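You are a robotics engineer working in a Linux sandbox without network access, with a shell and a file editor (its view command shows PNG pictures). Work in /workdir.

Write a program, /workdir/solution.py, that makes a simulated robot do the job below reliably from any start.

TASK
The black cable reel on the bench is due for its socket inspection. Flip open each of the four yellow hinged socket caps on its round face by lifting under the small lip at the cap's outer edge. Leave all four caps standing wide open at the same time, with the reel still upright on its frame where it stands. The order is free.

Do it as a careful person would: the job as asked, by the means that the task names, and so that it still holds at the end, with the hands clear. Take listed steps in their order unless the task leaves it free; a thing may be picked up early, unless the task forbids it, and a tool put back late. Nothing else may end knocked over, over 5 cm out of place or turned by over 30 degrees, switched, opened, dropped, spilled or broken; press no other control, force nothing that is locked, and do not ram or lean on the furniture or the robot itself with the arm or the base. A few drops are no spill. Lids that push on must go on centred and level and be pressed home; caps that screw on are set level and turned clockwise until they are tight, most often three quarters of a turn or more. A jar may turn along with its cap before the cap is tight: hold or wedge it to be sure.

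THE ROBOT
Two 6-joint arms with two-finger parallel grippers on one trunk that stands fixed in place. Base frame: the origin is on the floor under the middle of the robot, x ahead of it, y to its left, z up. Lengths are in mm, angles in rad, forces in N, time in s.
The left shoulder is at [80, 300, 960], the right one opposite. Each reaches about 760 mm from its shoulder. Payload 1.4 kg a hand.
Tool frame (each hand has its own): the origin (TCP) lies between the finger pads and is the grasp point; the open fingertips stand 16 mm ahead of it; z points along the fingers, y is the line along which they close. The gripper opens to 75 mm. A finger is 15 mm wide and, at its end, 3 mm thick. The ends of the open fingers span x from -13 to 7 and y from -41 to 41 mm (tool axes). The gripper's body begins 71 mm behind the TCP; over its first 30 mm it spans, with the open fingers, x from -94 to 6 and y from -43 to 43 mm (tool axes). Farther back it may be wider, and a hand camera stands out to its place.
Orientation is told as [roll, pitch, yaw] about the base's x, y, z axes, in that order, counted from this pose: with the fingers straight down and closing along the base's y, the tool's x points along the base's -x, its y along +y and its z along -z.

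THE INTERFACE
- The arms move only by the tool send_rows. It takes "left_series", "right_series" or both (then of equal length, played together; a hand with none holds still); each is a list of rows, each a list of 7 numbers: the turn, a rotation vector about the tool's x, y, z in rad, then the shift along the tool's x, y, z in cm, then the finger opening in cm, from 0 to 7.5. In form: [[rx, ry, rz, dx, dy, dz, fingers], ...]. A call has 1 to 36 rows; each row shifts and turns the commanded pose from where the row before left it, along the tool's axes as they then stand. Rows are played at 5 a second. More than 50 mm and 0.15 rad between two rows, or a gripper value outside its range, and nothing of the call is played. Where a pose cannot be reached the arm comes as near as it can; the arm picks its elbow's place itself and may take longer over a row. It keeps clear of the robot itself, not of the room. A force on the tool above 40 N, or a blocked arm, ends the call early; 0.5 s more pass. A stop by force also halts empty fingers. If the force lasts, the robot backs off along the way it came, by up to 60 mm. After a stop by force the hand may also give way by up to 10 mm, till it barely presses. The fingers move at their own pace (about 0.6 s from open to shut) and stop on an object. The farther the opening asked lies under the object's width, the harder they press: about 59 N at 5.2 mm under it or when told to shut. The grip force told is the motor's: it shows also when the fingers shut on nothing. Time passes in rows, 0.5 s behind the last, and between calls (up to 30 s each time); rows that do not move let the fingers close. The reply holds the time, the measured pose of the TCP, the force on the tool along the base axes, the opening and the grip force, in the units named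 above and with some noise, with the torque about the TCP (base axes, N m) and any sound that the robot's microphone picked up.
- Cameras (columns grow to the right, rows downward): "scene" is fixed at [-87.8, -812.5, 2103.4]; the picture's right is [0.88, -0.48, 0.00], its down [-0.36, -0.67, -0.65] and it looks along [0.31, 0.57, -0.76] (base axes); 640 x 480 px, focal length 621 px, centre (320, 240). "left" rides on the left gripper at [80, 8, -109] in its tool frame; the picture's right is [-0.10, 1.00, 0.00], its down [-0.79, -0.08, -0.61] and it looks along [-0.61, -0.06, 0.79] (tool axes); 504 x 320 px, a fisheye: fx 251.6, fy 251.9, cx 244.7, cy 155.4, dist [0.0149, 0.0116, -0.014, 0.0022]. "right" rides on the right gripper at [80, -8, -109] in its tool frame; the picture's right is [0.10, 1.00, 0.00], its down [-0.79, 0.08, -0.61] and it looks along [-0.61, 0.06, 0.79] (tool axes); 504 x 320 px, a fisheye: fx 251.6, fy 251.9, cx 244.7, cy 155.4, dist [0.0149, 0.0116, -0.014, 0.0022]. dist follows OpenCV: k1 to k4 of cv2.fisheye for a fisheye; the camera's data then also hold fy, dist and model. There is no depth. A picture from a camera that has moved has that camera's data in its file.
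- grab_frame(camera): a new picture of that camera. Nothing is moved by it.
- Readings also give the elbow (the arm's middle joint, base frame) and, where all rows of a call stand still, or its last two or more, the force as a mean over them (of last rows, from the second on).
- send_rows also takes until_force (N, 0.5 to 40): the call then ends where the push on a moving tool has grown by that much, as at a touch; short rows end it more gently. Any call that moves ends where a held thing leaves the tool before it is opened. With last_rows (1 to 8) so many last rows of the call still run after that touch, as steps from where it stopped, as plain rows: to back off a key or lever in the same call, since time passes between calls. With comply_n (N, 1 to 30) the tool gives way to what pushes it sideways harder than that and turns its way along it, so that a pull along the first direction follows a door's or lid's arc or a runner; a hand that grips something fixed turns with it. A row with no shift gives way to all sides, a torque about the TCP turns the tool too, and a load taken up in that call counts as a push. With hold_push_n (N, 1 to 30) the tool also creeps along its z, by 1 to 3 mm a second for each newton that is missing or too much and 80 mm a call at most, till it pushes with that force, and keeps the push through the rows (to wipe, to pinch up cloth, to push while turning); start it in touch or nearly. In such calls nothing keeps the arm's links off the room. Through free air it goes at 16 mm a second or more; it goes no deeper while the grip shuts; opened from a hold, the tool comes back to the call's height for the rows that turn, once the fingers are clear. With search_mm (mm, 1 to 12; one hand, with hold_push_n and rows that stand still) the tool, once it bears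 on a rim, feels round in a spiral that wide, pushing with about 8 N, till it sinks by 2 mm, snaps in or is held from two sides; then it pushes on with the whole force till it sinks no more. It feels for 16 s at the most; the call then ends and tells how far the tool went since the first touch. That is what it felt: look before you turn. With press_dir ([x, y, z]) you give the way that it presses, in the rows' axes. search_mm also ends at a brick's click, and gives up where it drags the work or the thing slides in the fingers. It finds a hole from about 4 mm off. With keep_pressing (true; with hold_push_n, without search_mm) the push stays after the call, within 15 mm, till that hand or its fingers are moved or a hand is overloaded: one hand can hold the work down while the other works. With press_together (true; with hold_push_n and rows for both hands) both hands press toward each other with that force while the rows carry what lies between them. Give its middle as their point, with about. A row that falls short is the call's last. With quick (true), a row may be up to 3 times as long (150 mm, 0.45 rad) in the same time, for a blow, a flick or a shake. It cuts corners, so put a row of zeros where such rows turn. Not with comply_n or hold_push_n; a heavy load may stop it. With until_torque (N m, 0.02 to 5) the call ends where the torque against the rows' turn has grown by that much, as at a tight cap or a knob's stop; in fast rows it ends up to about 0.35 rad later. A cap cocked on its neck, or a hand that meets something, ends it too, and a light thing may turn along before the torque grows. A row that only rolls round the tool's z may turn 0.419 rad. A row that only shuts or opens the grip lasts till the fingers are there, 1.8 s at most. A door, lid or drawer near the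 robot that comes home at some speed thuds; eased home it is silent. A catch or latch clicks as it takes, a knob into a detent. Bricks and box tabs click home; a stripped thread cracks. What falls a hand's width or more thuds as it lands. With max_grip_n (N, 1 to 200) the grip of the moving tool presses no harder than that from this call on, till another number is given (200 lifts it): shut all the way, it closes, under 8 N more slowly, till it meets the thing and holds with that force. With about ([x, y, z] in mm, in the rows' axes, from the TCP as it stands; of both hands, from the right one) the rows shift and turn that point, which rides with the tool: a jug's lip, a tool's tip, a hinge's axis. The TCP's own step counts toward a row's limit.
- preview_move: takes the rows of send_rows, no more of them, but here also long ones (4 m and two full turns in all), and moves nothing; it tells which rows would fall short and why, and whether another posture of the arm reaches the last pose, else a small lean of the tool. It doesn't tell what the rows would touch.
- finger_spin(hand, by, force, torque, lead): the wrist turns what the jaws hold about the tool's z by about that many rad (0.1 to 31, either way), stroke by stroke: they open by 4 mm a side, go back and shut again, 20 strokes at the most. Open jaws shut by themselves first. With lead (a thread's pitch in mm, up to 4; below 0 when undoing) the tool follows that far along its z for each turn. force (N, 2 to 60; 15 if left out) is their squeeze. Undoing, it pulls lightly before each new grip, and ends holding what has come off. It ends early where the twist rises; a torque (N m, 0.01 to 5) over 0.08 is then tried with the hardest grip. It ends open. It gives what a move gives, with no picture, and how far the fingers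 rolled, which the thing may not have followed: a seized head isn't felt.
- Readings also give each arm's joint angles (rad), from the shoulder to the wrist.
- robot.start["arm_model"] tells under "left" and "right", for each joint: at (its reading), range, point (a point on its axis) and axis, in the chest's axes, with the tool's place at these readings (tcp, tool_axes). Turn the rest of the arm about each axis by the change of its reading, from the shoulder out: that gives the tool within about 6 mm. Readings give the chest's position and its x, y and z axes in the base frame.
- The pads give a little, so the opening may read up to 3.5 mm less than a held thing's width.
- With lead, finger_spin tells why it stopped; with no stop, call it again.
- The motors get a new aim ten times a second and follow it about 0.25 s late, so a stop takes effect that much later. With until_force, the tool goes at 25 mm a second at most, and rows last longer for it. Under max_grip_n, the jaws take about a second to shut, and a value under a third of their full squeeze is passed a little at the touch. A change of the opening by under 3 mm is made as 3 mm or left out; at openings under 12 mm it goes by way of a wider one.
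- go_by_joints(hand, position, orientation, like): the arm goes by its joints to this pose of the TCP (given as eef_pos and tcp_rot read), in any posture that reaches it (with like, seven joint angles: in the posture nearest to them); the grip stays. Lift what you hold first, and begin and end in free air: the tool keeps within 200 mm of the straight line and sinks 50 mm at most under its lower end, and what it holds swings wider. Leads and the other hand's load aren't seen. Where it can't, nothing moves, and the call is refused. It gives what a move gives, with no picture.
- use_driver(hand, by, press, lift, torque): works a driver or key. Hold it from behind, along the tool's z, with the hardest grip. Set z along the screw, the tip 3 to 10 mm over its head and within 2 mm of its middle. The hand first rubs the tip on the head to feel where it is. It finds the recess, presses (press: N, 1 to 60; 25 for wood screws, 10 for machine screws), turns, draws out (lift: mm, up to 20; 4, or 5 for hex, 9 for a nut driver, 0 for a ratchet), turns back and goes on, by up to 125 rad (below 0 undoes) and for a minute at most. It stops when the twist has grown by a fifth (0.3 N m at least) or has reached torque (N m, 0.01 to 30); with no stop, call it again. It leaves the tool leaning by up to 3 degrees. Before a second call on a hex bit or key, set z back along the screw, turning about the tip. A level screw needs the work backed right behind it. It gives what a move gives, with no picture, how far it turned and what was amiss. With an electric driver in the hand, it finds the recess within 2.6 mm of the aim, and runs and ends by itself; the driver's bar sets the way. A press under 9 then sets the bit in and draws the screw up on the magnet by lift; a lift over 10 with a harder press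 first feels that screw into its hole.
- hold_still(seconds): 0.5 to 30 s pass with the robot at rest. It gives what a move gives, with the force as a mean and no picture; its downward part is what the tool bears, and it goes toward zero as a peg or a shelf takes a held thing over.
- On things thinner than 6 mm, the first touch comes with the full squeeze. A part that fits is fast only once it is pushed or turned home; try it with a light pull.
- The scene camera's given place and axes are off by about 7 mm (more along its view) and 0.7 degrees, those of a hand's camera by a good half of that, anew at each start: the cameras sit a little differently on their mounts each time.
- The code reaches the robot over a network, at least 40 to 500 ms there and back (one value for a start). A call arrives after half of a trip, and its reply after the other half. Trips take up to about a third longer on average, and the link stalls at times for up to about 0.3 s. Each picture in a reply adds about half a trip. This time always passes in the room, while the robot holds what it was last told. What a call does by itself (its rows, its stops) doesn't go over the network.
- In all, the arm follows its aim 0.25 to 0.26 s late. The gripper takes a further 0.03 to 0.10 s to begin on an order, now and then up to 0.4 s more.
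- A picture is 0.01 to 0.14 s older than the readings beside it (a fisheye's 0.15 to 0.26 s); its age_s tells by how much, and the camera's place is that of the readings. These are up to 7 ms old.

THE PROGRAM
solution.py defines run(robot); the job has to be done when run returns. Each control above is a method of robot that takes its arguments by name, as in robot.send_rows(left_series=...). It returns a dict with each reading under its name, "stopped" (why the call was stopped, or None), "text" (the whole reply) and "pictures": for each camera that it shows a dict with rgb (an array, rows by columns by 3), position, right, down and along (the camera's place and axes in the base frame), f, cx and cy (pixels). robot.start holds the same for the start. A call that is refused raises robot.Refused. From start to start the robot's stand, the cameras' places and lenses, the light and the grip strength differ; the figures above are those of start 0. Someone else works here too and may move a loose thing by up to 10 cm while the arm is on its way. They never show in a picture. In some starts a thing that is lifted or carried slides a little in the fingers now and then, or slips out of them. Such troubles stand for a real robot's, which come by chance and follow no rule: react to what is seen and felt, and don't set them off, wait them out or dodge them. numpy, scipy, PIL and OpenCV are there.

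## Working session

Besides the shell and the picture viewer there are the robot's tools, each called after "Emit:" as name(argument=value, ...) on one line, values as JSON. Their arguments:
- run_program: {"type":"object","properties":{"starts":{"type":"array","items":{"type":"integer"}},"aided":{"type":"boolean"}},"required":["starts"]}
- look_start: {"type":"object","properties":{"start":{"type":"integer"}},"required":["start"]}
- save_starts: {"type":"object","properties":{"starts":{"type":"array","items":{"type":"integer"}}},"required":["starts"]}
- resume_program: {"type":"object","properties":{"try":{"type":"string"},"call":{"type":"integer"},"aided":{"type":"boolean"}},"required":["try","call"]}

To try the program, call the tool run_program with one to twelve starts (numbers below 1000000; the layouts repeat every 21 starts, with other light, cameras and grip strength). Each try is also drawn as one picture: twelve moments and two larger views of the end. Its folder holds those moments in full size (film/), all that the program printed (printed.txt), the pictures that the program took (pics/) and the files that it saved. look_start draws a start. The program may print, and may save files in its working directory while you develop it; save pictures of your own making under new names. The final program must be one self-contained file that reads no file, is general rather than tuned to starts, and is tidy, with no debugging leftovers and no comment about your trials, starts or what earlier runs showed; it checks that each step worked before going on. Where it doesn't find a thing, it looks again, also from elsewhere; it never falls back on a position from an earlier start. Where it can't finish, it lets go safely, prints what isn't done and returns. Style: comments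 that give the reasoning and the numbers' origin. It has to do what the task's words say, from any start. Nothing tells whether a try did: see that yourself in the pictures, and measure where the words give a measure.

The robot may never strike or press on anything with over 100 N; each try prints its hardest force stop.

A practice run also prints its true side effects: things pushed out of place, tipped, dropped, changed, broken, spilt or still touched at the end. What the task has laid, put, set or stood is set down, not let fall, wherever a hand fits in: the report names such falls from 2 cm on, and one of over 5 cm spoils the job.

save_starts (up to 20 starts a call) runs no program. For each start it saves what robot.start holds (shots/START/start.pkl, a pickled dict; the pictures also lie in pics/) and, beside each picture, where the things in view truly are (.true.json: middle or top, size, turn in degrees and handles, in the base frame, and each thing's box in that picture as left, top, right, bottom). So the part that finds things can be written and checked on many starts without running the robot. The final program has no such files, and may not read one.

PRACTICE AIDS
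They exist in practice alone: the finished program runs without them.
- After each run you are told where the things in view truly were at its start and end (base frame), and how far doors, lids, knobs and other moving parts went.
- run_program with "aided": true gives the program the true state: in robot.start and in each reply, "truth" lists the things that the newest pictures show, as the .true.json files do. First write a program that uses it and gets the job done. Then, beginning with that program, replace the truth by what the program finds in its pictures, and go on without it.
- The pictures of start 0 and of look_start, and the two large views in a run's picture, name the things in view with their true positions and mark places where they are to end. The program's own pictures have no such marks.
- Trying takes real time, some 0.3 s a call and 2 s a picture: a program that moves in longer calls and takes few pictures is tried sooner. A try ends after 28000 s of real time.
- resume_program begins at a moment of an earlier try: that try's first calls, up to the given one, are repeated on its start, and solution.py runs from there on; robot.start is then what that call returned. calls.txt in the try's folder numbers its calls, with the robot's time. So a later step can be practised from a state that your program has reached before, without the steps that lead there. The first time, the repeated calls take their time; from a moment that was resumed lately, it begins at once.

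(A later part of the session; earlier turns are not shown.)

```bash
cd /workdir && sed -n 330,760p tools/core.py
```

```text
                off = np.r_[np.maximum(distance(change, within), 0),
                            np.minimum(distance(change, beyond), 0)]
            else:
                off = distance(change, on)
            # Cauchy's loss, so that edges of glare or of other things have little say.
            loss = gate / 4 * np.sqrt(np.log1p((4 * off / gate) ** 2))
            return np.r_[np.sign(off) * loss, ties * change]

        change = np.zeros(len(ties))
        for gate in (24, 8, 3, 2):
            lit = off_outline(self.picture, self.rays[0], [WELL], changed(change)[0]) > 0
            near = self.rays[:, lit & (np.abs(distance(change, self.rays[0])) < gate)]
            change = least_squares(cost, change, args=(near, gate),
                                   max_nfev=25, xtol=1e-3, ftol=1e-4).x
        to_camera, new_angles = changed(change)
        return self.judge(self.camera @ to_camera, new_angles)

    def refine(self, face, angles, caps):
        """From a rough pose: fit that, measure these caps, and fit again with them at rest."""
        face = self.fit(face, angles).face
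        fit = self.fit(face, self.scan(face, angles, caps), caps)
        return self.fit(fit.face, at_stops(fit.angles))

    def spot(self, mask):
        """The direction of a mask's middle, and the mask's spread about it."""
        rays = to_rays(self.picture, np.argwhere(mask)[:, ::-1])
        return unit(rays.mean(0)), norm(rays.std(0))

    def cover(self, blob, rotation, angles):
        """The face's pose, turned like this, at which the caps lie over a blob of yellow."""
        direction, spread = self.spot(blob)
        to_camera = pose(self.camera[:3, :3].T @ rotation, 300 * direction)
        for _ in range(3):
            drawn = paint(self.picture, cap_solids(angles), to_camera) & self.free
            if drawn.sum() > 100:
                drawn_direction, drawn_spread = self.spot(drawn)
                to_camera[:3, 3] += norm(to_camera[:3, 3]) * (direction - drawn_direction)
                to_camera[:3, 3] *= drawn_spread / spread
        return self.camera @ to_camera

    def search(self, rotation, angles, caps):
        """Find the face anywhere in the picture and measure these caps; None if it isn't there.

        Rotation and angles are first guesses. The three largest blobs of yellow are tried, each
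        with three turns of the drum: the face repeats every 90 degrees and the fit finds 20.
        """
        _, labels = cv2.connectedComponents(grow(self.yellow, 7).astype(np.uint8))
        areas = np.bincount(labels.ravel(), self.yellow.ravel())
        for label in [label for label in np.argsort(-areas)[:3] if areas[label] > 300]:
            faces = [self.cover(self.yellow & (labels == label), rotation @ turn([0, 0, spin]),
                                angles) for spin in np.radians([0, -30, 30])]
            fits = [self.refine(face, angles, caps) for face in faces]
            if any(fit.good() for fit in fits):
                return min(filter(Fit.good, fits), key=lambda fit: fit.mismatch - fit.outlined)
        return None

    def track(self, face, angles, caps):
        """Like search, but looking first where the face is expected."""
        fit = self.refine(face, angles, caps)
        return fit if fit.good() else self.search(face[:3, :3], angles, caps)


# ---------------------------------------------------------------------------- arms

# The tool's axes at roll = pitch = yaw = 0.
TOOL_DOWN = np.diag([-1.0, 1.0, -1.0])
# Friction stops each joint about this far short of its command (rad, from the shoulder out).
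JOINT_LAG = np.array([4, 10, 9, 7, 5, 4]) / 1000


class Chain:
    """Kinematics of one arm, from the robot's own arm model."""

    def __init__(self, start, side):
        model = start["arm_model"][side]
        chest = pose(np.transpose(start["chest axes"]), start["chest position"])
        limits = np.array(model["range"], float)
        self.used = limits[:, 1] > limits[:, 0]      # one of the seven listed joints is fixed
        self.low, self.high = limits[self.used].T
        self.zero = np.array(model["at"], float)[self.used]
        self.points = apply(chest, model["point"])[self.used]
        self.axes = unit(np.array(model["axis"])[self.used] @ chest[:3, :3].T)
        tool_x, _, tool_z = model["tool_axes"]
        self.tool = chest @ pose(axes(tool_z, tool_x), model["tcp"])

    def forward(self, joints):
        """The tool's pose and the Jacobian, in which 200 mm count like 1 rad."""
        so_far, points, directions = np.eye(4), [], []
        rotations = turn(self.axes * (joints - self.zero)[:, None])
        for point, axis, rotation in zip(self.points, self.axes, rotations):
            points.append(apply(so_far, point))
            directions.append(so_far[:3, :3] @ axis)
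            so_far = so_far @ pose(rotation, point - rotation @ point)
        tool = so_far @ self.tool
        return tool, np.c_[np.cross(directions, tool[:3, 3] - points) / 200, directions].T

    def inverse(self, goal, joints):
        """The joint angles near the given ones that reach the goal, or None."""
        for _ in range(30):
            tool, jacobian = self.forward(joints)
            error = np.r_[(goal[:3, 3] - tool[:3, 3]) / 200, turn_between(tool, goal)]
            if norm(error) < 2e-4:
                return joints
            step = np.linalg.solve(jacobian.T @ jacobian + 1e-3 * np.eye(6), jacobian.T @ error)
            joints = np.clip(joints + step * min(1, 0.4 / np.abs(step).max()), self.low, self.high)
        return None

    def room(self, goals, joints):
        """How many rad the arm has to spare over these poses; -1 if one is out of reach.

        The Jacobian's least singular value counts too: it goes to zero as the elbow straightens,
        and at 0.2 the arm can still stretch by 35 mm.
        """
        least = np.inf
        for goal in goals:
            joints = self.inverse(goal, joints)
            if joints is None:
                return -1.0
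            bend = norm(self.forward(joints)[1], -2) - 0.05
            least = min(least, bend, *(joints - self.low), *(self.high - joints))
        return least


class Hand:
    """One arm with its gripper and camera."""

    def __init__(self, robot, side):
        self.robot, self.side, self.chain = robot, side, Chain(robot.start, side)
        self.outward = 1 if side == "left" else -1
        self.read(robot.start)
        self.aim, self.opening = self.pose, FULL_OPENING     # what the hand is told; pose is read
        picture = robot.start["pictures"][side]
        camera = pose(axes(picture["along"], picture["right"]), picture["position"])
        self.mount = inv(self.pose) @ camera

    def read(self, reply):
        rotation = Rotation.from_euler("xyz", reply[self.side + "_tcp_rot"]).as_matrix()
        self.pose = pose(rotation @ TOOL_DOWN, reply[self.side + "_eef_pos"])
        self.width = reply[self.side + "_width"]
        self.joints = np.array(reply[self.side + "_joint angles"])[self.chain.used]

    def check(self, reply):
        """Take in a move's reply. After a stop the arm is held where it has got to."""
        self.read(reply)
        if reply["stopped"]:
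            self.aim = self.pose
            raise Trouble(f"the {self.side} arm was stopped: {reply['stopped']}")

    def jump(self, goal):
        """Go by the joints. Unlike rows, this makes known exactly what the hand is told."""
        orientation = Rotation.from_matrix(goal[:3, :3] @ TOOL_DOWN).as_euler("xyz")
        reply = self.robot.go_by_joints(hand=self.side, position=goal[:3, 3].tolist(),
                                        orientation=orientation.tolist())
        self.aim = goal
        self.check(reply)

    def send(self, aims):
        """Lead the commanded pose through these, within the limits of 50 mm and 36 rows."""
        rows = []
        for aim in aims:
            for next_aim in between(self.aim, aim, 45):
                row = inv(self.aim) @ next_aim
                spin = Rotation.from_matrix(row[:3, :3]).as_rotvec()
                rows.append(np.r_[spin, row[:3, 3] / 10, self.opening / 10].tolist())
                self.aim = next_aim
        for first in range(0, len(rows), 36):
            self.check(self.robot.send_rows(**{self.side + "_series": rows[first:first + 36]}))

    def move(self, *goals, step=35):
        """Go straight through the goals, step mm a row, aiming each joint ahead by its lag."""
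        path = [self.pose]
        for goal in goals:
            path += between(path[-1], goal, step)
        postures = [self.joints]
        for place in path:
            postures.append(self.chain.inverse(place, postures[-1]))
            if postures[-1] is None:
                raise Trouble(f"the way is out of the {self.side} arm's reach")
        ways = np.clip(np.diff(postures[1:], axis=0) / 0.001, -1, 1)
        self.send([self.chain.forward(joints)[0] for joints in postures[2:] + JOINT_LAG * ways])

    def picture(self):
        return self.robot.grab_frame(camera=self.side)["pictures"][self.side]

    def look(self):
        return Sight(self.picture(), self.pose, self.mount, self.width)

    def resting(self, inward=0.0, down=0.6):
        """The pose at rest: ahead of the shoulder, 160 mm above it, and clear of the bench.

        The fingers point ahead, and inward and down by these slopes. The camera hangs below
        them and looks 37 degrees higher than they point, so about level by default.
        """
        rotation = axes((1, -self.outward * inward, -down), (0, 0, -1))
        return pose(rotation, (340, self.outward * 280, 1120))

    def prepare(self):
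        """Come to the resting pose, and find out where the camera sits."""
        # A hand may hang below the bench's edge: it first rises straight, drawing back a little.
        raised = self.aim.copy()
        raised[:3, 3] += (-15, 0, max(0, 1030 - raised[2, 3]))
        self.send(between(self.aim, raised, 25))
        self.jump(self.resting())
        # The dark fingers need a light background. They stay put in the picture while the room
        # does not, so the lightest of several views leaves them alone dark.
        lightest, fits = 0, []
        for inward, down in ((0, 0.2), (0.3, 0.1), (0.5, 0.4), (0.2, 0.8)):
            self.move(self.resting(inward, down))
            picture = self.picture()
            lightest = np.maximum(lightest, cv2.cvtColor(picture["rgb"], cv2.COLOR_RGB2GRAY))
            fits.append(fit_mount(picture, lightest, self.width, self.mount))
            if fits[-1][1] > 0.88:       # all but the points at the rounded corners
                break
        self.mount, share = max(fits, key=lambda fit: fit[1])
        if share < 0.6:
            raise Trouble(f"the {self.side} camera does not show its fingertips clearly")


# ---------------------------------------------------------------------------- hooking a cap

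# Places of the fingertip are (out, up) in the cap's frame.
STAND_OFF = (65, 85)     # 26 mm higher than an open cap
# The tip is the inner edge of the finger's end. With the outer edge on the hub it is 1.5 mm up,
# and aimed 0.8 mm lower than that it touches lightly.
TOUCH = HUB + 1.5 - 0.8
LIP_END = LIP[:, 0].max() - HINGE        # its radius about the hinge

# Ways to hold the hand: (tilt, lean, opening). Tilt turns the fingers from the face's normal so
# that they point under the lip; more than 40 degrees would take the wrist among the things beside
# the reel. The opening lets the idle finger pass 10 mm clear of the open cap opposite, and at
# 40 degrees of the open neighbours too. Lean swings the hand sideways, away from its camera.
# Low over the bench, only little tilt, much lean and the full opening leave room for the hand.
HOLDS = [*((tilt, lean, opening) for tilt, opening in ((40, 32), (30, 35), (25, 45))
           for lean in (0, 15, -15, 30)),
         (20, 35, 75), (20, 40, 75), (15, 40, 75)]


def round_hinge(angle, radius, under=0.0):
    """The place at this radius along a cap at this angle, and so far under it or on the hub."""
    cos, sin = np.cos(np.radians(angle)), np.sin(np.radians(angle))
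    return np.array([HINGE + radius * cos + under * sin, max(TOUCH, radius * sin - under * cos)])


def way_in(angle):
    """The places above, near and at the end of the lip of a cap at this angle.

    The last leg comes down steeply, from the height of the lip's top and 7 mm beyond its end,
    so that the tip lands close to the lip: its rubber pad hardly slides on the hub.
    """
    entry = round_hinge(angle, LIP_END + 1.5, 7)
    return entry + (6, 26), entry + (6, 10), entry


def sweep(start, end):
    """The places that swing a cap from one angle to the other, 5 degrees apart.

    They begin 15 mm inside the lip's end. The arm yields by about 0.4 N a mm, so the lip is
    pressed with 6 N until the tip is under it: enough for the pad to carry it through the cap's
    snap, and half of what would slide the reel. Later they lie farther out, clear of other caps.
    """
    return [round_hinge(angle, np.interp(angle, (30, 55), (LIP_END - 15, LIP_END - 8)))
            for angle in np.arange(end, start, -5)[::-1]]


class Hook:
    """The outer finger of a hand, held to one cap."""

    def __init__(self, cap, hold, camera_side):
        tilt, lean, self.opening = hold
        self.cap = cap
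        self.rotation = (axes((-np.tan(np.radians(tilt)), 0, -1), (0, camera_side, 0))
                         @ turn([0, np.radians(lean), 0]))
        # The finger's end is an edge from x = -10 to 5. The more it leans, the nearer to its
        # lower corner is the part that gets under the lip.
        self.tip = np.array([-2.5 - 0.13 * lean,
                             np.sign(self.rotation[0, 1]) * self.opening / 2, 17.5])

    def tool_at(self, face, place):
        """The tool's pose with the tip at this place, in line with the middle of the lip."""
        position = (place[0], 0, place[1]) - self.rotation @ self.tip
        return face @ cap_frame(self.cap) @ pose(self.rotation, position)

    def tip_of(self, face, tool):
        """Where the tip is, as (out, across, up), with the tool at this pose."""
        return apply(inv(face @ cap_frame(self.cap)) @ tool, self.tip)

    def key_poses(self, face, angle):
        above, _, entry = way_in(angle)
        places = (STAND_OFF, above, entry, round_hinge(WIDE_OPEN, LIP_END))
        return [self.tool_at(face, place) for place in places]


# ---------------------------------------------------------------------------- the job

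TRIES = 5                # for each cap
# The readings are off by up to 6 degrees, and differently in each posture. So much room is kept
# in the joints and under the hand, and so far the face may seem to shift without being moved.
JOINT_ROOM, BENCH_ROOM, SHIFT = 0.15, 15, 40


class Job:
    """What is known of the reel, and the steps of the work on it."""

    def __init__(self, robot):
        self.hands = [Hand(robot, "left"), Hand(robot, "right")]
        self.hand = None         # the one that is away from its resting pose
        # Until it is seen, the face is only taken to be turned to the robot, its caps shut.
        self.face, self.angles = pose(axes((-1, 0, 0), (0, 0, 1))), np.zeros(4)
        self.opened = np.zeros(4, bool)      # as of the last inspection
        self.tried = Counter()               # how often each hold was used on each cap

    def use(self, hand):
        """Make this hand (or none) the working one; the other goes back to rest."""
        if self.hand:
            self.hand.opening = FULL_OPENING
            if self.hand is not hand:
                self.hand.move(self.hand.resting())
        self.hand = hand

    def find(self, hands):
        """Look round from these hands' resting poses until the face is seen."""
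        for slopes, hand in product(((0.4, 0.6), (0, 0.8), (0.8, 0.9), (0.3, 0.3)), hands):
            self.use(hand)
            hand.move(hand.resting(*slopes))
            sight = hand.look()
            # From afar, wrong angles can pass for a wrong distance: the known ones go first.
            for caps in ((), range(4)):
                fit = sight.search(self.face[:3, :3], self.angles, caps)
                if fit:
                    self.face, self.angles = fit.face, fit.angles
                    return
        raise Trouble("the reel's face is not to be seen")

    def follow(self, caps, leeway=SHIFT):
        """Look at the face and measure these caps. Tells whether it is seen within the leeway."""
        fit = self.hand.look().track(self.face, self.angles, caps)
        if fit is None or norm(fit.face[:3, 3] - self.face[:3, 3]) > leeway:
            return False
        self.face, self.angles = fit.face, fit.angles
        return True

    def front_view(self, hands, rise):
        """One of the hands, and a pose that puts its camera so far above the face's axis.

        From there no cap hides another. The camera is 150 mm from the fingertips, so from 260 mm
        they are 70 mm clear of open caps. The slopes keep the face between or below them. A hand
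        that can't reach the axis stays on its own side of it.
        """
        normal, options = self.face[:3, 2], []
        for aside, hand, distance, inward, down in product((0, 120), hands, (260, 300),
                                                           (0, 0.4), (0.4, 0.7)):
            inwards = hand.outward * np.cross((0, 0, 1), normal)
            rotation = axes(inward * inwards - normal - (0, 0, down), (0, 0, -1))
            camera = self.face[:3, 3] + distance * normal - aside * inwards + (0, 0, rise)
            view = pose(rotation, camera - rotation @ hand.mount[:3, 3])
            options.append((min(hand.chain.room([view], hand.joints), JOINT_ROOM), hand, view))
        return max(options, key=lambda option: option[0])[1:]

    def inspect(self, hands, caps):
        """Measure the face and these caps from the front, with the first hand that can."""
        for attempt, rise in enumerate((0, 0, 20, 20, 40, 40)):
            expected = self.face[:3, 3]
            hand, view = self.front_view(hands, rise)
            self.use(hand)
            hand.move(view)
            if self.follow(caps, np.inf):
                if norm(self.face[:3, 3] - expected) < 25:       # else a finger may hide a cap
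                    return
            elif attempt:
                self.find(hands)
        raise Trouble("the caps are not to be made out from the front")

    def plan(self, cap):
        """The hand and the hook for a cap: the most tilt that the arm and the bench allow."""
        bench = self.face[2, 3] - AXLE_HEIGHT
        options = []
        for hold, camera_side in product(HOLDS, (1, -1)):
            hook = Hook(cap, hold, camera_side)
            poses = hook.key_poses(self.face, self.angles[cap])
            clearance = min(apply(tool, BULK)[:, 2].min() for tool in poses) - bench
            for hand in self.hands:
                # No wrist goes far across the robot's middle, where the other arm rests.
                if clearance < BENCH_ROOM / 2 or hand.outward * apply(poses[0], WRIST)[1] < -50:
                    continue
                room = hand.chain.room(poses, hand.joints)
                if room > 0:
                    # 10 degrees of tilt weigh like a seventh of the room needed. A hold that
                    # has been tried on this cap gives way to one that is nearly as good.
                    score = (min(room / JOINT_ROOM, clearance / BENCH_ROOM, 1) + hold[0] / 70
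                             - abs(hold[1]) / 500 - self.tried[cap, hold] / 10)
                    options.append(((score, hand is self.hand, room), hand, hook, hold))
        if not options:
            raise Trouble("it is out of reach")
        _, hand, hook, hold = max(options, key=lambda option: option[0])
        self.tried[cap, hold] += 1
        return hand, hook

    def lead(self, hook, places, step):
        """Lead the tip through the places, step mm a row."""
        self.hand.move(*(hook.tool_at(self.face, place) for place in places), step=step)

    def steer(self, hook, place, step):
        """Lead the tip to a place and look. Gives how far it is off: out, across and up."""
        self.lead(hook, [place], step)
        if not self.follow([hook.cap]):
            raise Trouble("the face is not seen where it was")
        return np.abs(hook.tip_of(self.face, self.hand.pose) - (place[0], 0, place[1]))

    def reach(self, hook, place, step, tolerance):
        """Steer the tip till it is at a place in free air."""
        if not any(self.steer(hook, place, step).max() < tolerance for _ in range(4)):
            raise Trouble("the fingertip does not come to its place")

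    def enter(self, hook):
        """Bring the tip to the lip's end, in steps that get shorter and finer."""
        self.reach(hook, STAND_OFF, 35, 12)
        above, near, entry = way_in(self.angles[hook.cap])
        self.reach(hook, above, 20, 6)
        for _ in range(3):
            self.reach(hook, near, 8, 3.5)
            # Finger and lip are 15 mm wide and have to overlap well, and the tip must be about
            # as low as the lip's underside.
            if np.all(self.steer(hook, entry, 5) < (6, 5, 3)):
                return
        raise Trouble("the fingertip does not get down beside the lip")

    def slide_under(self, hook):
        """Slide the tip in till it is at the lip.

        The pad can wedge on the hub, and more push would then only shove the reel. So the aim
        rises as it goes in: that takes the load off the pad and it slips on, still on the hub.
```

```bash
cd /workdir && sed -n 760,1300p tools/core.py
```

```text
        rises as it goes in: that takes the load off the pad and it slips on, still on the hub.
        """
        start = self.angles[hook.cap]
        for rise, depth in ((0, 9), (5, 11), (10, 13)):
            self.steer(hook, round_hinge(start + rise, LIP_END - depth, 1), 4)
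            out, _, up = hook.tip_of(self.face, self.hand.pose)
            if np.hypot(out - HINGE, up) < LIP_END + 1.5:
                return
        raise Trouble("the fingertip does not get under the lip")

    def lift(self, hook):
        """Swing the cap up to its stop, checking on the way that it follows."""
        done = self.angles[hook.cap]
        for angle in np.arange(done + 30, WIDE_OPEN - 15, 30):
            self.lead(hook, sweep(done, angle), 5)
            self.angles[hook.cap] = done = angle
            # The soft arm lets the cap trail by up to 15 degrees; 5 more for measuring. If the
            # look fails the sweep can go on, as it is in free air without the cap.
            if self.follow([hook.cap]) and self.angles[hook.cap] < angle - 20:
                raise Trouble("the cap does not follow the finger")
        # The tip is behind the cap's plate, and aimed 3 degrees past the stop it presses with 4 N.
        self.lead(hook, sweep(done, WIDE_OPEN + 3), 5)
        self.angles[hook.cap] = WIDE_OPEN    # a first guess for the inspection that follows

    def withdraw(self, hook):
        """Take the tip out from under the cap, at whatever angle that is, then off the face."""
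        out, _, up = hook.tip_of(self.face, self.hand.pose)
        if up < STAND_OFF[1] - 12:
            clear = (min(out + 25, 86), max(up + 6, 12))     # 86 is 7 mm beyond a shut lip
            self.lead(hook, [clear, STAND_OFF], 12)

    def open_cap(self, cap):
        hand, hook = self.plan(cap)
        if hand is not self.hand:
            self.inspect([hand], ())     # each arm's readings are off in a way of their own
        hand.opening = hook.opening
        try:
            self.enter(hook)
            self.slide_under(hook)
            self.lift(hook)
        finally:
            self.withdraw(hook)

    def names(self):
        """The caps by name, in the order of work.

        The lowest needs the most room and goes first, then the one opposite: the hand can be
        tilted little at these two, and its idle finger would not pass between open side caps.
        """
        lowest = min(range(4), key=lambda cap: (self.face @ cap_frame(cap))[2, 0])
        return {name: (lowest + quarters) % 4
                for name, quarters in (("bottom", 0), ("top", 2), ("left", 3), ("right", 1))}

    def work(self):
        """Open one cap after the other until an inspection shows all four wide open."""
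        for hand in self.hands:
            hand.prepare()
        self.find(self.hands)
        tries = np.zeros(4, int)
        while True:
            self.inspect(sorted(self.hands, key=lambda hand: hand is not self.hand), range(4))
            self.opened = self.angles > WIDE_OPEN - 5
            waiting = [(name, cap) for name, cap in self.names().items()
                       if not self.opened[cap] and tries[cap] < TRIES]
            if not waiting:
                return
            name, cap = waiting[0]
            tries[cap] += 1
            try:
                self.open_cap(cap)
            except Trouble as trouble:
                print(f"The {name} cap, try {tries[cap]}: {trouble}.")


def run(robot):
    job = Job(robot)
    for step in (job.work, lambda: job.use(None)):
        try:
            step()
        except (Trouble, robot.Refused) as trouble:
            print(f"Cannot go on: {trouble}.")
    undone = [name for name, cap in job.names().items() if not job.opened[cap]]
    print(f"Caps not seen wide open: {', '.join(undone)}." if undone
          else "All four caps stand wide open.")
```

Emit:
run_program(starts=[100,101,102,103,104,105,106,107,108,109,110,111])

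```text
start 100: the program ran to its end; ended at 14 s after 14 calls; force stops 0; side effects: none; picture: runs/013_start100/film.png
truly, at the start (base frame, mm): cable reel first socket flap middle [660.0, 68.0, 1096.0], turned to 0.1 degrees (shut 0.0, open 95.0); cable reel second socket flap middle [660.0, 36.0, 1041.0], turned to -0.0 degrees (shut 0.0, open 95.0); cable reel third socket flap middle [660.0, 91.0, 1009.0], turned to -0.0 degrees (shut 0.0, open 95.0); cable reel fourth socket flap middle [660.0, 123.0, 1064.0], turned to 0.0 degrees (shut 0.0, open 95.0); tall carton long front flap middle [444.0, 304.0, 653.0], turned to 96.0 degrees (shut 0.0, open 190.0); staple gun lever middle [388.0, -629.0, 914.0], turned to -0.0 degrees (shut 0.0, open 22.0); paper roll stand far brake knob middle [246.0, 501.0, 605.0], turned to -0.0 degrees (shut 0.0, open 120.0); staple gun middle [459.0, -649.0, 914.0], turned -90.0 degrees; paper roll stand tear bar middle [20.0, 552.0, 754.0], turned to -0.0 degrees (shut 0.0, open 18.0); moulded foam insert middle [640.0, 535.0, 1006.0], turned -93.0 degrees; tall carton short right flap middle [608.0, 200.0, 618.0], turned to 61.7 degrees (shut 0.0, open 190.0); black-taped carton middle [645.0, 535.0, 980.0], turned -93.0 degrees
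truly, at the end (base frame, mm): cable reel first socket flap middle [660.0, 68.0, 1096.0], turned to 0.1 degrees (shut 0.0, open 95.0); cable reel second socket flap middle [660.0, 36.0, 1041.0], turned to -0.0 degrees (shut 0.0, open 95.0); cable reel third socket flap middle [660.0, 91.0, 1009.0], turned to -0.0 degrees (shut 0.0, open 95.0); cable reel fourth socket flap middle [660.0, 123.0, 1064.0], turned to 0.0 degrees (shut 0.0, open 95.0); staple gun lever middle [388.0, -629.0, 914.0], turned to -0.0 degrees (shut 0.0, open 22.0); moulded foam insert middle [640.0, 535.0, 1006.0], turned -93.0 degrees; staple gun middle [459.0, -649.0, 914.0], turned -90.0 degrees; black-taped carton middle [645.0, 535.0, 980.0], turned -93.0 degrees
truly, parts that move: cable reel first socket flap turns from 0 (shut) to 95 (open) degrees: 0.1 at the start, 0.1 to 0.1 on the way, 0.1 at the end; cable reel second socket flap turns from 0 (shut) to 95 (open) degrees: -0 at the start, -0 to -0 on the way, -0 at the end; cable reel third socket flap turns from 0 (shut) to 95 (open) degrees: -0 at the start, -0 to -0 on the way, -0 at the end; cable reel fourth socket flap turns from 0 (shut) to 95 (open) degrees: 0 at the start, 0 to 0 on the way, 0 at the end; tall carton long front flap turns from 0 (shut) to 190 (open) degrees: 96 at the start, 96 to 96 on the way, 96 at the end; staple gun lever turns from 0 (shut) to 22 (open) degrees: -0 at the start, -0 to -0 on the way, -0 at the end; paper roll stand far brake knob turns from 0 (shut) to 120 (open) degrees: -0 at the start, -0 to -0 on the way, -0 at the end; paper roll stand tear bar turns from 0 (shut) to 18 (open) degrees: -0 at the start, -0 to -0 on the way, -0 at the end
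Cannot go on: the right camera does not show its fingertips clearly.
Caps not seen wide open: bottom, top, left, right.

start 101: the program ran to its end; ended at 146 s after 90 calls; force stops 0; side effects: none; picture: runs/013_start101/film.png
truly, at the start (base frame, mm): cable reel first socket flap middle [610.0, 68.0, 1096.0], turned to 0.1 degrees (shut 0.0, open 95.0); cable reel second socket flap middle [610.0, 36.0, 1041.0], turned to -0.0 degrees (shut 0.0, open 95.0); cable reel third socket flap middle [610.0, 91.0, 1009.0], turned to -0.0 degrees (shut 0.0, open 95.0); cable reel fourth socket flap middle [610.0, 123.0, 1064.0], turned to 0.0 degrees (shut 0.0, open 95.0); tall carton long front flap middle [394.0, 304.0, 653.0], turned to 96.0 degrees (shut 0.0, open 190.0); staple gun middle [409.0, -649.0, 914.0], turned -90.0 degrees; paper roll stand far brake knob middle [196.0, 501.0, 605.0], turned to -0.0 degrees (shut 0.0, open 120.0); moulded foam insert middle [590.0, 535.0, 1006.0], turned -93.0 degrees; black-taped carton middle [595.0, 535.0, 980.0], turned -93.0 degrees; tall carton short right flap middle [558.0, 200.0, 618.0], turned to 61.7 degrees (shut 0.0, open 190.0); paper roll stand tear bar middle [-30.0, 552.0, 754.0], turned to -0.0 degrees (shut 0.0, open 18.0); stretch film dispenser middle [769.0, -287.0, 936.0], turned -52.0 degrees
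truly, at the end (base frame, mm): cable reel first socket flap middle [588.0, 75.0, 1069.0], turned to 95.0 degrees (shut 0.0, open 95.0); cable reel second socket flap middle [588.0, 64.0, 1048.0], turned to 95.0 degrees (shut 0.0, open 95.0); cable reel third socket flap middle [588.0, 85.0, 1036.0], turned to 93.8 degrees (shut 0.0, open 95.0); cable reel fourth socket flap middle [588.0, 96.0, 1057.0], turned to 95.0 degrees (shut 0.0, open 95.0); moulded foam insert middle [590.0, 535.0, 1006.0], turned -93.0 degrees; black-taped carton middle [595.0, 535.0, 980.0], turned -93.0 degrees; cable reel drum middle [689.0, 79.0, 1052.0], turned to 1.1 degrees (shut 0.0, open 360.0); staple gun middle [409.0, -649.0, 914.0], turned -90.0 degrees; black-taped carton long back flap middle [696.0, 530.0, 1079.0], turned to 42.0 degrees (shut 0.0, open 190.0); cable reel middle [694.0, 79.0, 1058.0], turned -90.0 degrees
truly, parts that move: cable reel first socket flap turns from 0 (shut) to 95 (open) degrees: 0.1 at the start, 0.1 to 95 on the way, 95 at the end; cable reel second socket flap turns from 0 (shut) to 95 (open) degrees: -0 at the start, -0 to 95 on the way, 95 at the end; cable reel third socket flap turns from 0 (shut) to 95 (open) degrees: -0 at the start, -0 to 95 on the way, 93.8 at the end; cable reel fourth socket flap turns from 0 (shut) to 95 (open) degrees: 0 at the start, 0 to 95 on the way, 95 at the end; tall carton long front flap turns from 0 (shut) to 190 (open) degrees: 96 at the start, 96 to 96 on the way, 96 at the end; paper roll stand far brake knob turns from 0 (shut) to 120 (open) degrees: -0 at the start, -0 to -0 on the way, -0 at the end; tall carton short right flap turns from 0 (shut) to 190 (open) degrees: 61.7 at the start, 61.7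 to 61.7 on the way, 61.7 at the end; paper roll stand tear bar turns from 0 (shut) to 18 (open) degrees: -0 at the start, -0 to -0 on the way, -0 at the end
All four caps stand wide open.

start 102: the program ran to its end; ended at 127 s after 93 calls; force stops 0; side effects: none; picture: runs/013_start102/film.png
truly, at the start (base frame, mm): cable reel first socket flap middle [660.0, 68.0, 1096.0], turned to 0.1 degrees (shut 0.0, open 95.0); cable reel second socket flap middle [660.0, 36.0, 1041.0], turned to -0.0 degrees (shut 0.0, open 95.0); cable reel third socket flap middle [660.0, 91.0, 1009.0], turned to -0.0 degrees (shut 0.0, open 95.0); cable reel fourth socket flap middle [660.0, 123.0, 1064.0], turned to 0.0 degrees (shut 0.0, open 95.0); tall carton long front flap middle [444.0, 304.0, 653.0], turned to 96.0 degrees (shut 0.0, open 190.0); staple gun lever middle [388.0, -629.0, 914.0], turned to -0.0 degrees (shut 0.0, open 22.0); paper roll stand far brake knob middle [246.0, 501.0, 605.0], turned to -0.0 degrees (shut 0.0, open 120.0); staple gun middle [459.0, -649.0, 914.0], turned -90.0 degrees; paper roll stand tear bar middle [20.0, 552.0, 754.0], turned to -0.0 degrees (shut 0.0, open 18.0); moulded foam insert middle [640.0, 535.0, 1006.0], turned -93.0 degrees; tall carton short right flap middle [608.0, 200.0, 618.0], turned to 61.7 degrees (shut 0.0, open 190.0); black-taped carton middle [645.0, 535.0, 980.0], turned -93.0 degrees
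truly, at the end (base frame, mm): cable reel first socket flap middle [638.0, 75.0, 1069.0], turned to 95.0 degrees (shut 0.0, open 95.0); cable reel second socket flap middle [638.0, 64.0, 1047.0], turned to 95.0 degrees (shut 0.0, open 95.0); cable reel third socket flap middle [638.0, 85.0, 1036.0], turned to 94.1 degrees (shut 0.0, open 95.0); cable reel fourth socket flap middle [638.0, 96.0, 1057.0], turned to 95.0 degrees (shut 0.0, open 95.0); staple gun lever middle [388.0, -629.0, 914.0], turned to -0.0 degrees (shut 0.0, open 22.0); moulded foam insert middle [640.0, 535.0, 1006.0], turned -93.0 degrees; black-taped carton middle [645.0, 535.0, 980.0], turned -93.0 degrees; staple gun middle [459.0, -649.0, 914.0], turned -90.0 degrees
truly, parts that move: cable reel first socket flap turns from 0 (shut) to 95 (open) degrees: 0.1 at the start, 0.1 to 95 on the way, 95 at the end; cable reel second socket flap turns from 0 (shut) to 95 (open) degrees: -0 at the start, -0 to 95 on the way, 95 at the end; cable reel third socket flap turns from 0 (shut) to 95 (open) degrees: -0 at the start, -0 to 95 on the way, 94.1 at the end; cable reel fourth socket flap turns from 0 (shut) to 95 (open) degrees: 0 at the start, 0 to 95 on the way, 95 at the end; tall carton long front flap turns from 0 (shut) to 190 (open) degrees: 96 at the start, 96 to 96 on the way, 96 at the end; staple gun lever turns from 0 (shut) to 22 (open) degrees: -0 at the start, -0 to -0 on the way, -0 at the end; paper roll stand far brake knob turns from 0 (shut) to 120 (open) degrees: -0 at the start, -0 to -0 on the way, -0 at the end; paper roll stand tear bar turns from 0 (shut) to 18 (open) degrees: -0 at the start, -0 to -0 on the way, -0 at the end
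All four caps stand wide open.

start 103: the program ran to its end; ended at 126 s after 90 calls; force stops 0; side effects: none; picture: runs/013_start103/film.png
truly, at the start (base frame, mm): cable reel first socket flap middle [610.0, 68.0, 1096.0], turned to 0.1 degrees (shut 0.0, open 95.0); cable reel second socket flap middle [610.0, 36.0, 1041.0], turned to -0.0 degrees (shut 0.0, open 95.0); cable reel third socket flap middle [610.0, 91.0, 1009.0], turned to -0.0 degrees (shut 0.0, open 95.0); cable reel fourth socket flap middle [610.0, 123.0, 1064.0], turned to 0.0 degrees (shut 0.0, open 95.0); tall carton long front flap middle [394.0, 304.0, 653.0], turned to 96.0 degrees (shut 0.0, open 190.0); staple gun lever middle [338.0, -629.0, 914.0], turned to -0.0 degrees (shut 0.0, open 22.0); staple gun middle [409.0, -649.0, 914.0], turned -90.0 degrees; paper roll stand far brake knob middle [196.0, 501.0, 605.0], turned to -0.0 degrees (shut 0.0, open 120.0); moulded foam insert middle [590.0, 535.0, 1006.0], turned -93.0 degrees; black-taped carton middle [595.0, 535.0, 980.0], turned -93.0 degrees; tall carton short right flap middle [558.0, 200.0, 618.0], turned to 61.7 degrees (shut 0.0, open 190.0); paper roll stand tear bar middle [-30.0, 552.0, 754.0], turned to -0.0 degrees (shut 0.0, open 18.0); stretch film dispenser middle [769.0, -287.0, 936.0], turned -52.0 degrees
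truly, at the end (base frame, mm): cable reel first socket flap middle [588.0, 75.0, 1069.0], turned to 95.0 degrees (shut 0.0, open 95.0); cable reel second socket flap middle [588.0, 64.0, 1048.0], turned to 95.0 degrees (shut 0.0, open 95.0); cable reel third socket flap middle [588.0, 85.0, 1036.0], turned to 94.1 degrees (shut 0.0, open 95.0); cable reel fourth socket flap middle [588.0, 96.0, 1057.0], turned to 95.0 degrees (shut 0.0, open 95.0); moulded foam insert middle [590.0, 535.0, 1006.0], turned -93.0 degrees; black-taped carton middle [595.0, 535.0, 980.0], turned -93.0 degrees; staple gun lever middle [338.0, -629.0, 914.0], turned to -0.0 degrees (shut 0.0, open 22.0); cable reel drum middle [689.0, 80.0, 1052.0], turned to 1.4 degrees (shut 0.0, open 360.0); staple gun middle [409.0, -649.0, 914.0], turned -90.0 degrees; black-taped carton long back flap middle [696.0, 530.0, 1079.0], turned to 42.0 degrees (shut 0.0, open 190.0); cable reel middle [694.0, 80.0, 1058.0], turned -90.0 degrees; stretch film dispenser middle [769.0, -287.0, 936.0], turned -52.0 degrees
truly, parts that move: cable reel first socket flap turns from 0 (shut) to 95 (open) degrees: 0.1 at the start, 0.1 to 95 on the way, 95 at the end; cable reel second socket flap turns from 0 (shut) to 95 (open) degrees: -0 at the start, -0 to 95 on the way, 95 at the end; cable reel third socket flap turns from 0 (shut) to 95 (open) degrees: -0 at the start, -0 to 95 on the way, 94.1 at the end; cable reel fourth socket flap turns from 0 (shut) to 95 (open) degrees: 0 at the start, 0 to 95 on the way, 95 at the end; tall carton long front flap turns from 0 (shut) to 190 (open) degrees: 96 at the start, 96 to 96 on the way, 96 at the end; staple gun lever turns from 0 (shut) to 22 (open) degrees: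 -0 at the start, -0 to -0 on the way, -0 at the end; paper roll stand far brake knob turns from 0 (shut) to 120 (open) degrees: -0 at the start, -0 to -0 on the way, -0 at the end; tall carton short right flap turns from 0 (shut) to 190 (open) degrees: 61.7 at the start, 61.7 to 61.7 on the way, 61.7 at the end
All four caps stand wide open.

start 104: the program ran to its end; ended at 149 s after 112 calls; force stops 0; side effects: none; picture: runs/013_start104/film.png
truly, at the start (base frame, mm): cable reel first socket flap middle [610.0, 68.0, 1096.0], turned to 0.1 degrees (shut 0.0, open 95.0); cable reel second socket flap middle [610.0, 36.0, 1041.0], turned to -0.0 degrees (shut 0.0, open 95.0); cable reel third socket flap middle [610.0, 91.0, 1009.0], turned to -0.0 degrees (shut 0.0, open 95.0); cable reel fourth socket flap middle [610.0, 123.0, 1064.0], turned to 0.0 degrees (shut 0.0, open 95.0); tall carton long front flap middle [394.0, 304.0, 653.0], turned to 96.0 degrees (shut 0.0, open 190.0); staple gun lever middle [338.0, -629.0, 914.0], turned to -0.0 degrees (shut 0.0, open 22.0); staple gun middle [409.0, -649.0, 914.0], turned -90.0 degrees; paper roll stand far brake knob middle [196.0, 501.0, 605.0], turned to -0.0 degrees (shut 0.0, open 120.0); moulded foam insert middle [590.0, 535.0, 1006.0], turned -93.0 degrees; tall carton short right flap middle [558.0, 200.0, 618.0], turned to 61.7 degrees (shut 0.0, open 190.0); black-taped carton middle [595.0, 535.0, 980.0], turned -93.0 degrees; paper roll stand tear bar middle [-30.0, 552.0, 754.0], turned to -0.0 degrees (shut 0.0, open 18.0); stretch film dispenser middle [769.0, -287.0, 936.0], turned -52.0 degrees
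truly, at the end (base frame, mm): cable reel first socket flap middle [587.0, 75.0, 1069.0], turned to 95.0 degrees (shut 0.0, open 95.0); cable reel second socket flap middle [587.0, 63.0, 1048.0], turned to 95.0 degrees (shut 0.0, open 95.0); cable reel third socket flap middle [587.0, 84.0, 1036.0], turned to 94.0 degrees (shut 0.0, open 95.0); cable reel fourth socket flap middle [587.0, 96.0, 1057.0], turned to 95.0 degrees (shut 0.0, open 95.0); moulded foam insert middle [590.0, 535.0, 1006.0], turned -93.0 degrees; black-taped carton middle [595.0, 535.0, 980.0], turned -93.0 degrees; staple gun lever middle [338.0, -629.0, 914.0], turned to -0.0 degrees (shut 0.0, open 22.0); cable reel drum middle [688.0, 79.0, 1052.0], turned to 0.7 degrees (shut 0.0, open 360.0); staple gun middle [409.0, -649.0, 914.0], turned -90.0 degrees; black-taped carton long back flap middle [696.0, 530.0, 1079.0], turned to 42.0 degrees (shut 0.0, open 190.0); cable reel middle [693.0, 79.0, 1058.0], turned -90.0 degrees; stretch film dispenser middle [769.0, -287.0, 936.0], turned -52.0 degrees
truly, parts that move: cable reel first socket flap turns from 0 (shut) to 95 (open) degrees: 0.1 at the start, 0 to 95 on the way, 95 at the end; cable reel second socket flap turns from 0 (shut) to 95 (open) degrees: -0 at the start, -0 to 95 on the way, 95 at the end; cable reel third socket flap turns from 0 (shut) to 95 (open) degrees: -0 at the start, -0 to 95 on the way, 94 at the end; cable reel fourth socket flap turns from 0 (shut) to 95 (open) degrees: 0 at the start, 0 to 95 on the way, 95 at the end; tall carton long front flap turns from 0 (shut) to 190 (open) degrees: 96 at the start, 96 to 96 on the way, 96 at the end; staple gun lever turns from 0 (shut) to 22 (open) degrees: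 -0 at the start, -0 to -0 on the way, -0 at the end; paper roll stand far brake knob turns from 0 (shut) to 120 (open) degrees: -0 at the start, -0 to -0 on the way, -0 at the end; tall carton short right flap turns from 0 (shut) to 190 (open) degrees: 61.7 at the start, 61.7 to 61.7 on the way, 61.7 at the end
The right cap, try 1: the fingertip does not come to its place.
All four caps stand wide open.

start 105: the program ran to its end; ended at 156 s after 88 calls; force stops 0; side effects: none; picture: runs/013_start105/film.png
truly, at the start (base frame, mm): cable reel first socket flap middle [560.0, 68.0, 1096.0], turned to 0.1 degrees (shut 0.0, open 95.0); cable reel second socket flap middle [560.0, 36.0, 1041.0], turned to -0.0 degrees (shut 0.0, open 95.0); cable reel third socket flap middle [560.0, 91.0, 1009.0], turned to -0.0 degrees (shut 0.0, open 95.0); cable reel fourth socket flap middle [560.0, 123.0, 1064.0], turned to 0.0 degrees (shut 0.0, open 95.0); staple gun lever middle [288.0, -629.0, 914.0], turned to -0.0 degrees (shut 0.0, open 22.0); staple gun middle [359.0, -649.0, 914.0], turned -90.0 degrees; moulded foam insert middle [540.0, 535.0, 1006.0], turned -93.0 degrees; black-taped carton middle [545.0, 535.0, 980.0], turned -93.0 degrees; staple gun magazine slider middle [403.0, -753.0, 914.0], slid to 0.0 (shut 0.0, open 90.0); tall carton long front flap middle [344.0, 304.0, 653.0], turned to 96.0 degrees (shut 0.0, open 190.0); cable reel drum middle [637.0, 80.0, 1052.0], turned to 0.2 degrees (shut 0.0, open 360.0); black-taped carton long back flap middle [646.0, 530.0, 1079.0], turned to 42.0 degrees (shut 0.0, open 190.0); cable reel middle [643.0, 80.0, 1058.0], turned -90.0 degrees
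truly, at the end (base frame, mm): cable reel first socket flap middle [537.0, 75.0, 1069.0], turned to 95.0 degrees (shut 0.0, open 95.0); cable reel second socket flap middle [537.0, 63.0, 1048.0], turned to 95.0 degrees (shut 0.0, open 95.0); cable reel third socket flap middle [537.0, 84.0, 1036.0], turned to 93.8 degrees (shut 0.0, open 95.0); cable reel fourth socket flap middle [537.0, 96.0, 1057.0], turned to 95.0 degrees (shut 0.0, open 95.0); moulded foam insert middle [540.0, 535.0, 1006.0], turned -93.0 degrees; cable reel drum middle [638.0, 80.0, 1052.0], turned to 0.9 degrees (shut 0.0, open 360.0); black-taped carton middle [545.0, 535.0, 980.0], turned -93.0 degrees; black-taped carton long back flap middle [646.0, 530.0, 1079.0], turned to 42.0 degrees (shut 0.0, open 190.0); cable reel middle [644.0, 80.0, 1058.0], turned -90.0 degrees; stretch film dispenser middle [719.0, -287.0, 936.0], turned -52.0 degrees; staple gun middle [359.0, -649.0, 914.0], turned -90.0 degrees
truly, parts that move: cable reel first socket flap turns from 0 (shut) to 95 (open) degrees: 0.1 at the start, 0 to 95 on the way, 95 at the end; cable reel second socket flap turns from 0 (shut) to 95 (open) degrees: -0 at the start, -0 to 95 on the way, 95 at the end; cable reel third socket flap turns from 0 (shut) to 95 (open) degrees: -0 at the start, -0 to 95 on the way, 93.8 at the end; cable reel fourth socket flap turns from 0 (shut) to 95 (open) degrees: 0 at the start, 0 to 95 on the way, 95 at the end; staple gun lever turns from 0 (shut) to 22 (open) degrees: -0 at the start, -0 to -0 on the way, -0 at the end; staple gun magazine slider slides from 0 (shut) to 90 (open) mm: 0 at the start, 0 to 0 on the way, 0 at the end; tall carton long front flap turns from 0 (shut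) to 190 (open) degrees: 96 at the start, 96 to 96 on the way, 96 at the end; cable reel drum turns from 0 (shut) to 360 (open) degrees: 0.2 at the start, -0.2 to 1.2 on the way, 0.9 at the end
All four caps stand wide open.

start 106: the program ran to its end; ended at 189 s after 133 calls; force stops 0; side effects: none; picture: runs/013_start106/film.png
truly, at the start (base frame, mm): cable reel first socket flap middle [660.0, 68.0, 1096.0], turned to 0.1 degrees (shut 0.0, open 95.0); cable reel second socket flap middle [660.0, 36.0, 1041.0], turned to -0.0 degrees (shut 0.0, open 95.0); cable reel third socket flap middle [660.0, 91.0, 1009.0], turned to -0.0 degrees (shut 0.0, open 95.0); cable reel fourth socket flap middle [660.0, 123.0, 1064.0], turned to 0.0 degrees (shut 0.0, open 95.0); tall carton long front flap middle [444.0, 304.0, 653.0], turned to 96.0 degrees (shut 0.0, open 190.0); staple gun lever middle [388.0, -629.0, 914.0], turned to -0.0 degrees (shut 0.0, open 22.0); paper roll stand far brake knob middle [246.0, 501.0, 605.0], turned to -0.0 degrees (shut 0.0, open 120.0); staple gun middle [459.0, -649.0, 914.0], turned -90.0 degrees; paper roll stand tear bar middle [20.0, 552.0, 754.0], turned to -0.0 degrees (shut 0.0, open 18.0); moulded foam insert middle [640.0, 535.0, 1006.0], turned -93.0 degrees; tall carton short right flap middle [608.0, 200.0, 618.0], turned to 61.7 degrees (shut 0.0, open 190.0); black-taped carton middle [645.0, 535.0, 980.0], turned -93.0 degrees
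truly, at the end (base frame, mm): cable reel first socket flap middle [637.0, 75.0, 1069.0], turned to 95.0 degrees (shut 0.0, open 95.0); cable reel second socket flap middle [637.0, 64.0, 1048.0], turned to 95.0 degrees (shut 0.0, open 95.0); cable reel third socket flap middle [637.0, 85.0, 1036.0], turned to 94.1 degrees (shut 0.0, open 95.0); cable reel fourth socket flap middle [657.0, 123.0, 1065.0], turned to 9.0 degrees (shut 0.0, open 95.0); moulded foam insert middle [640.0, 535.0, 1006.0], turned -93.0 degrees; black-taped carton middle [645.0, 535.0, 980.0], turned -93.0 degrees; staple gun middle [459.0, -649.0, 914.0], turned -90.0 degrees
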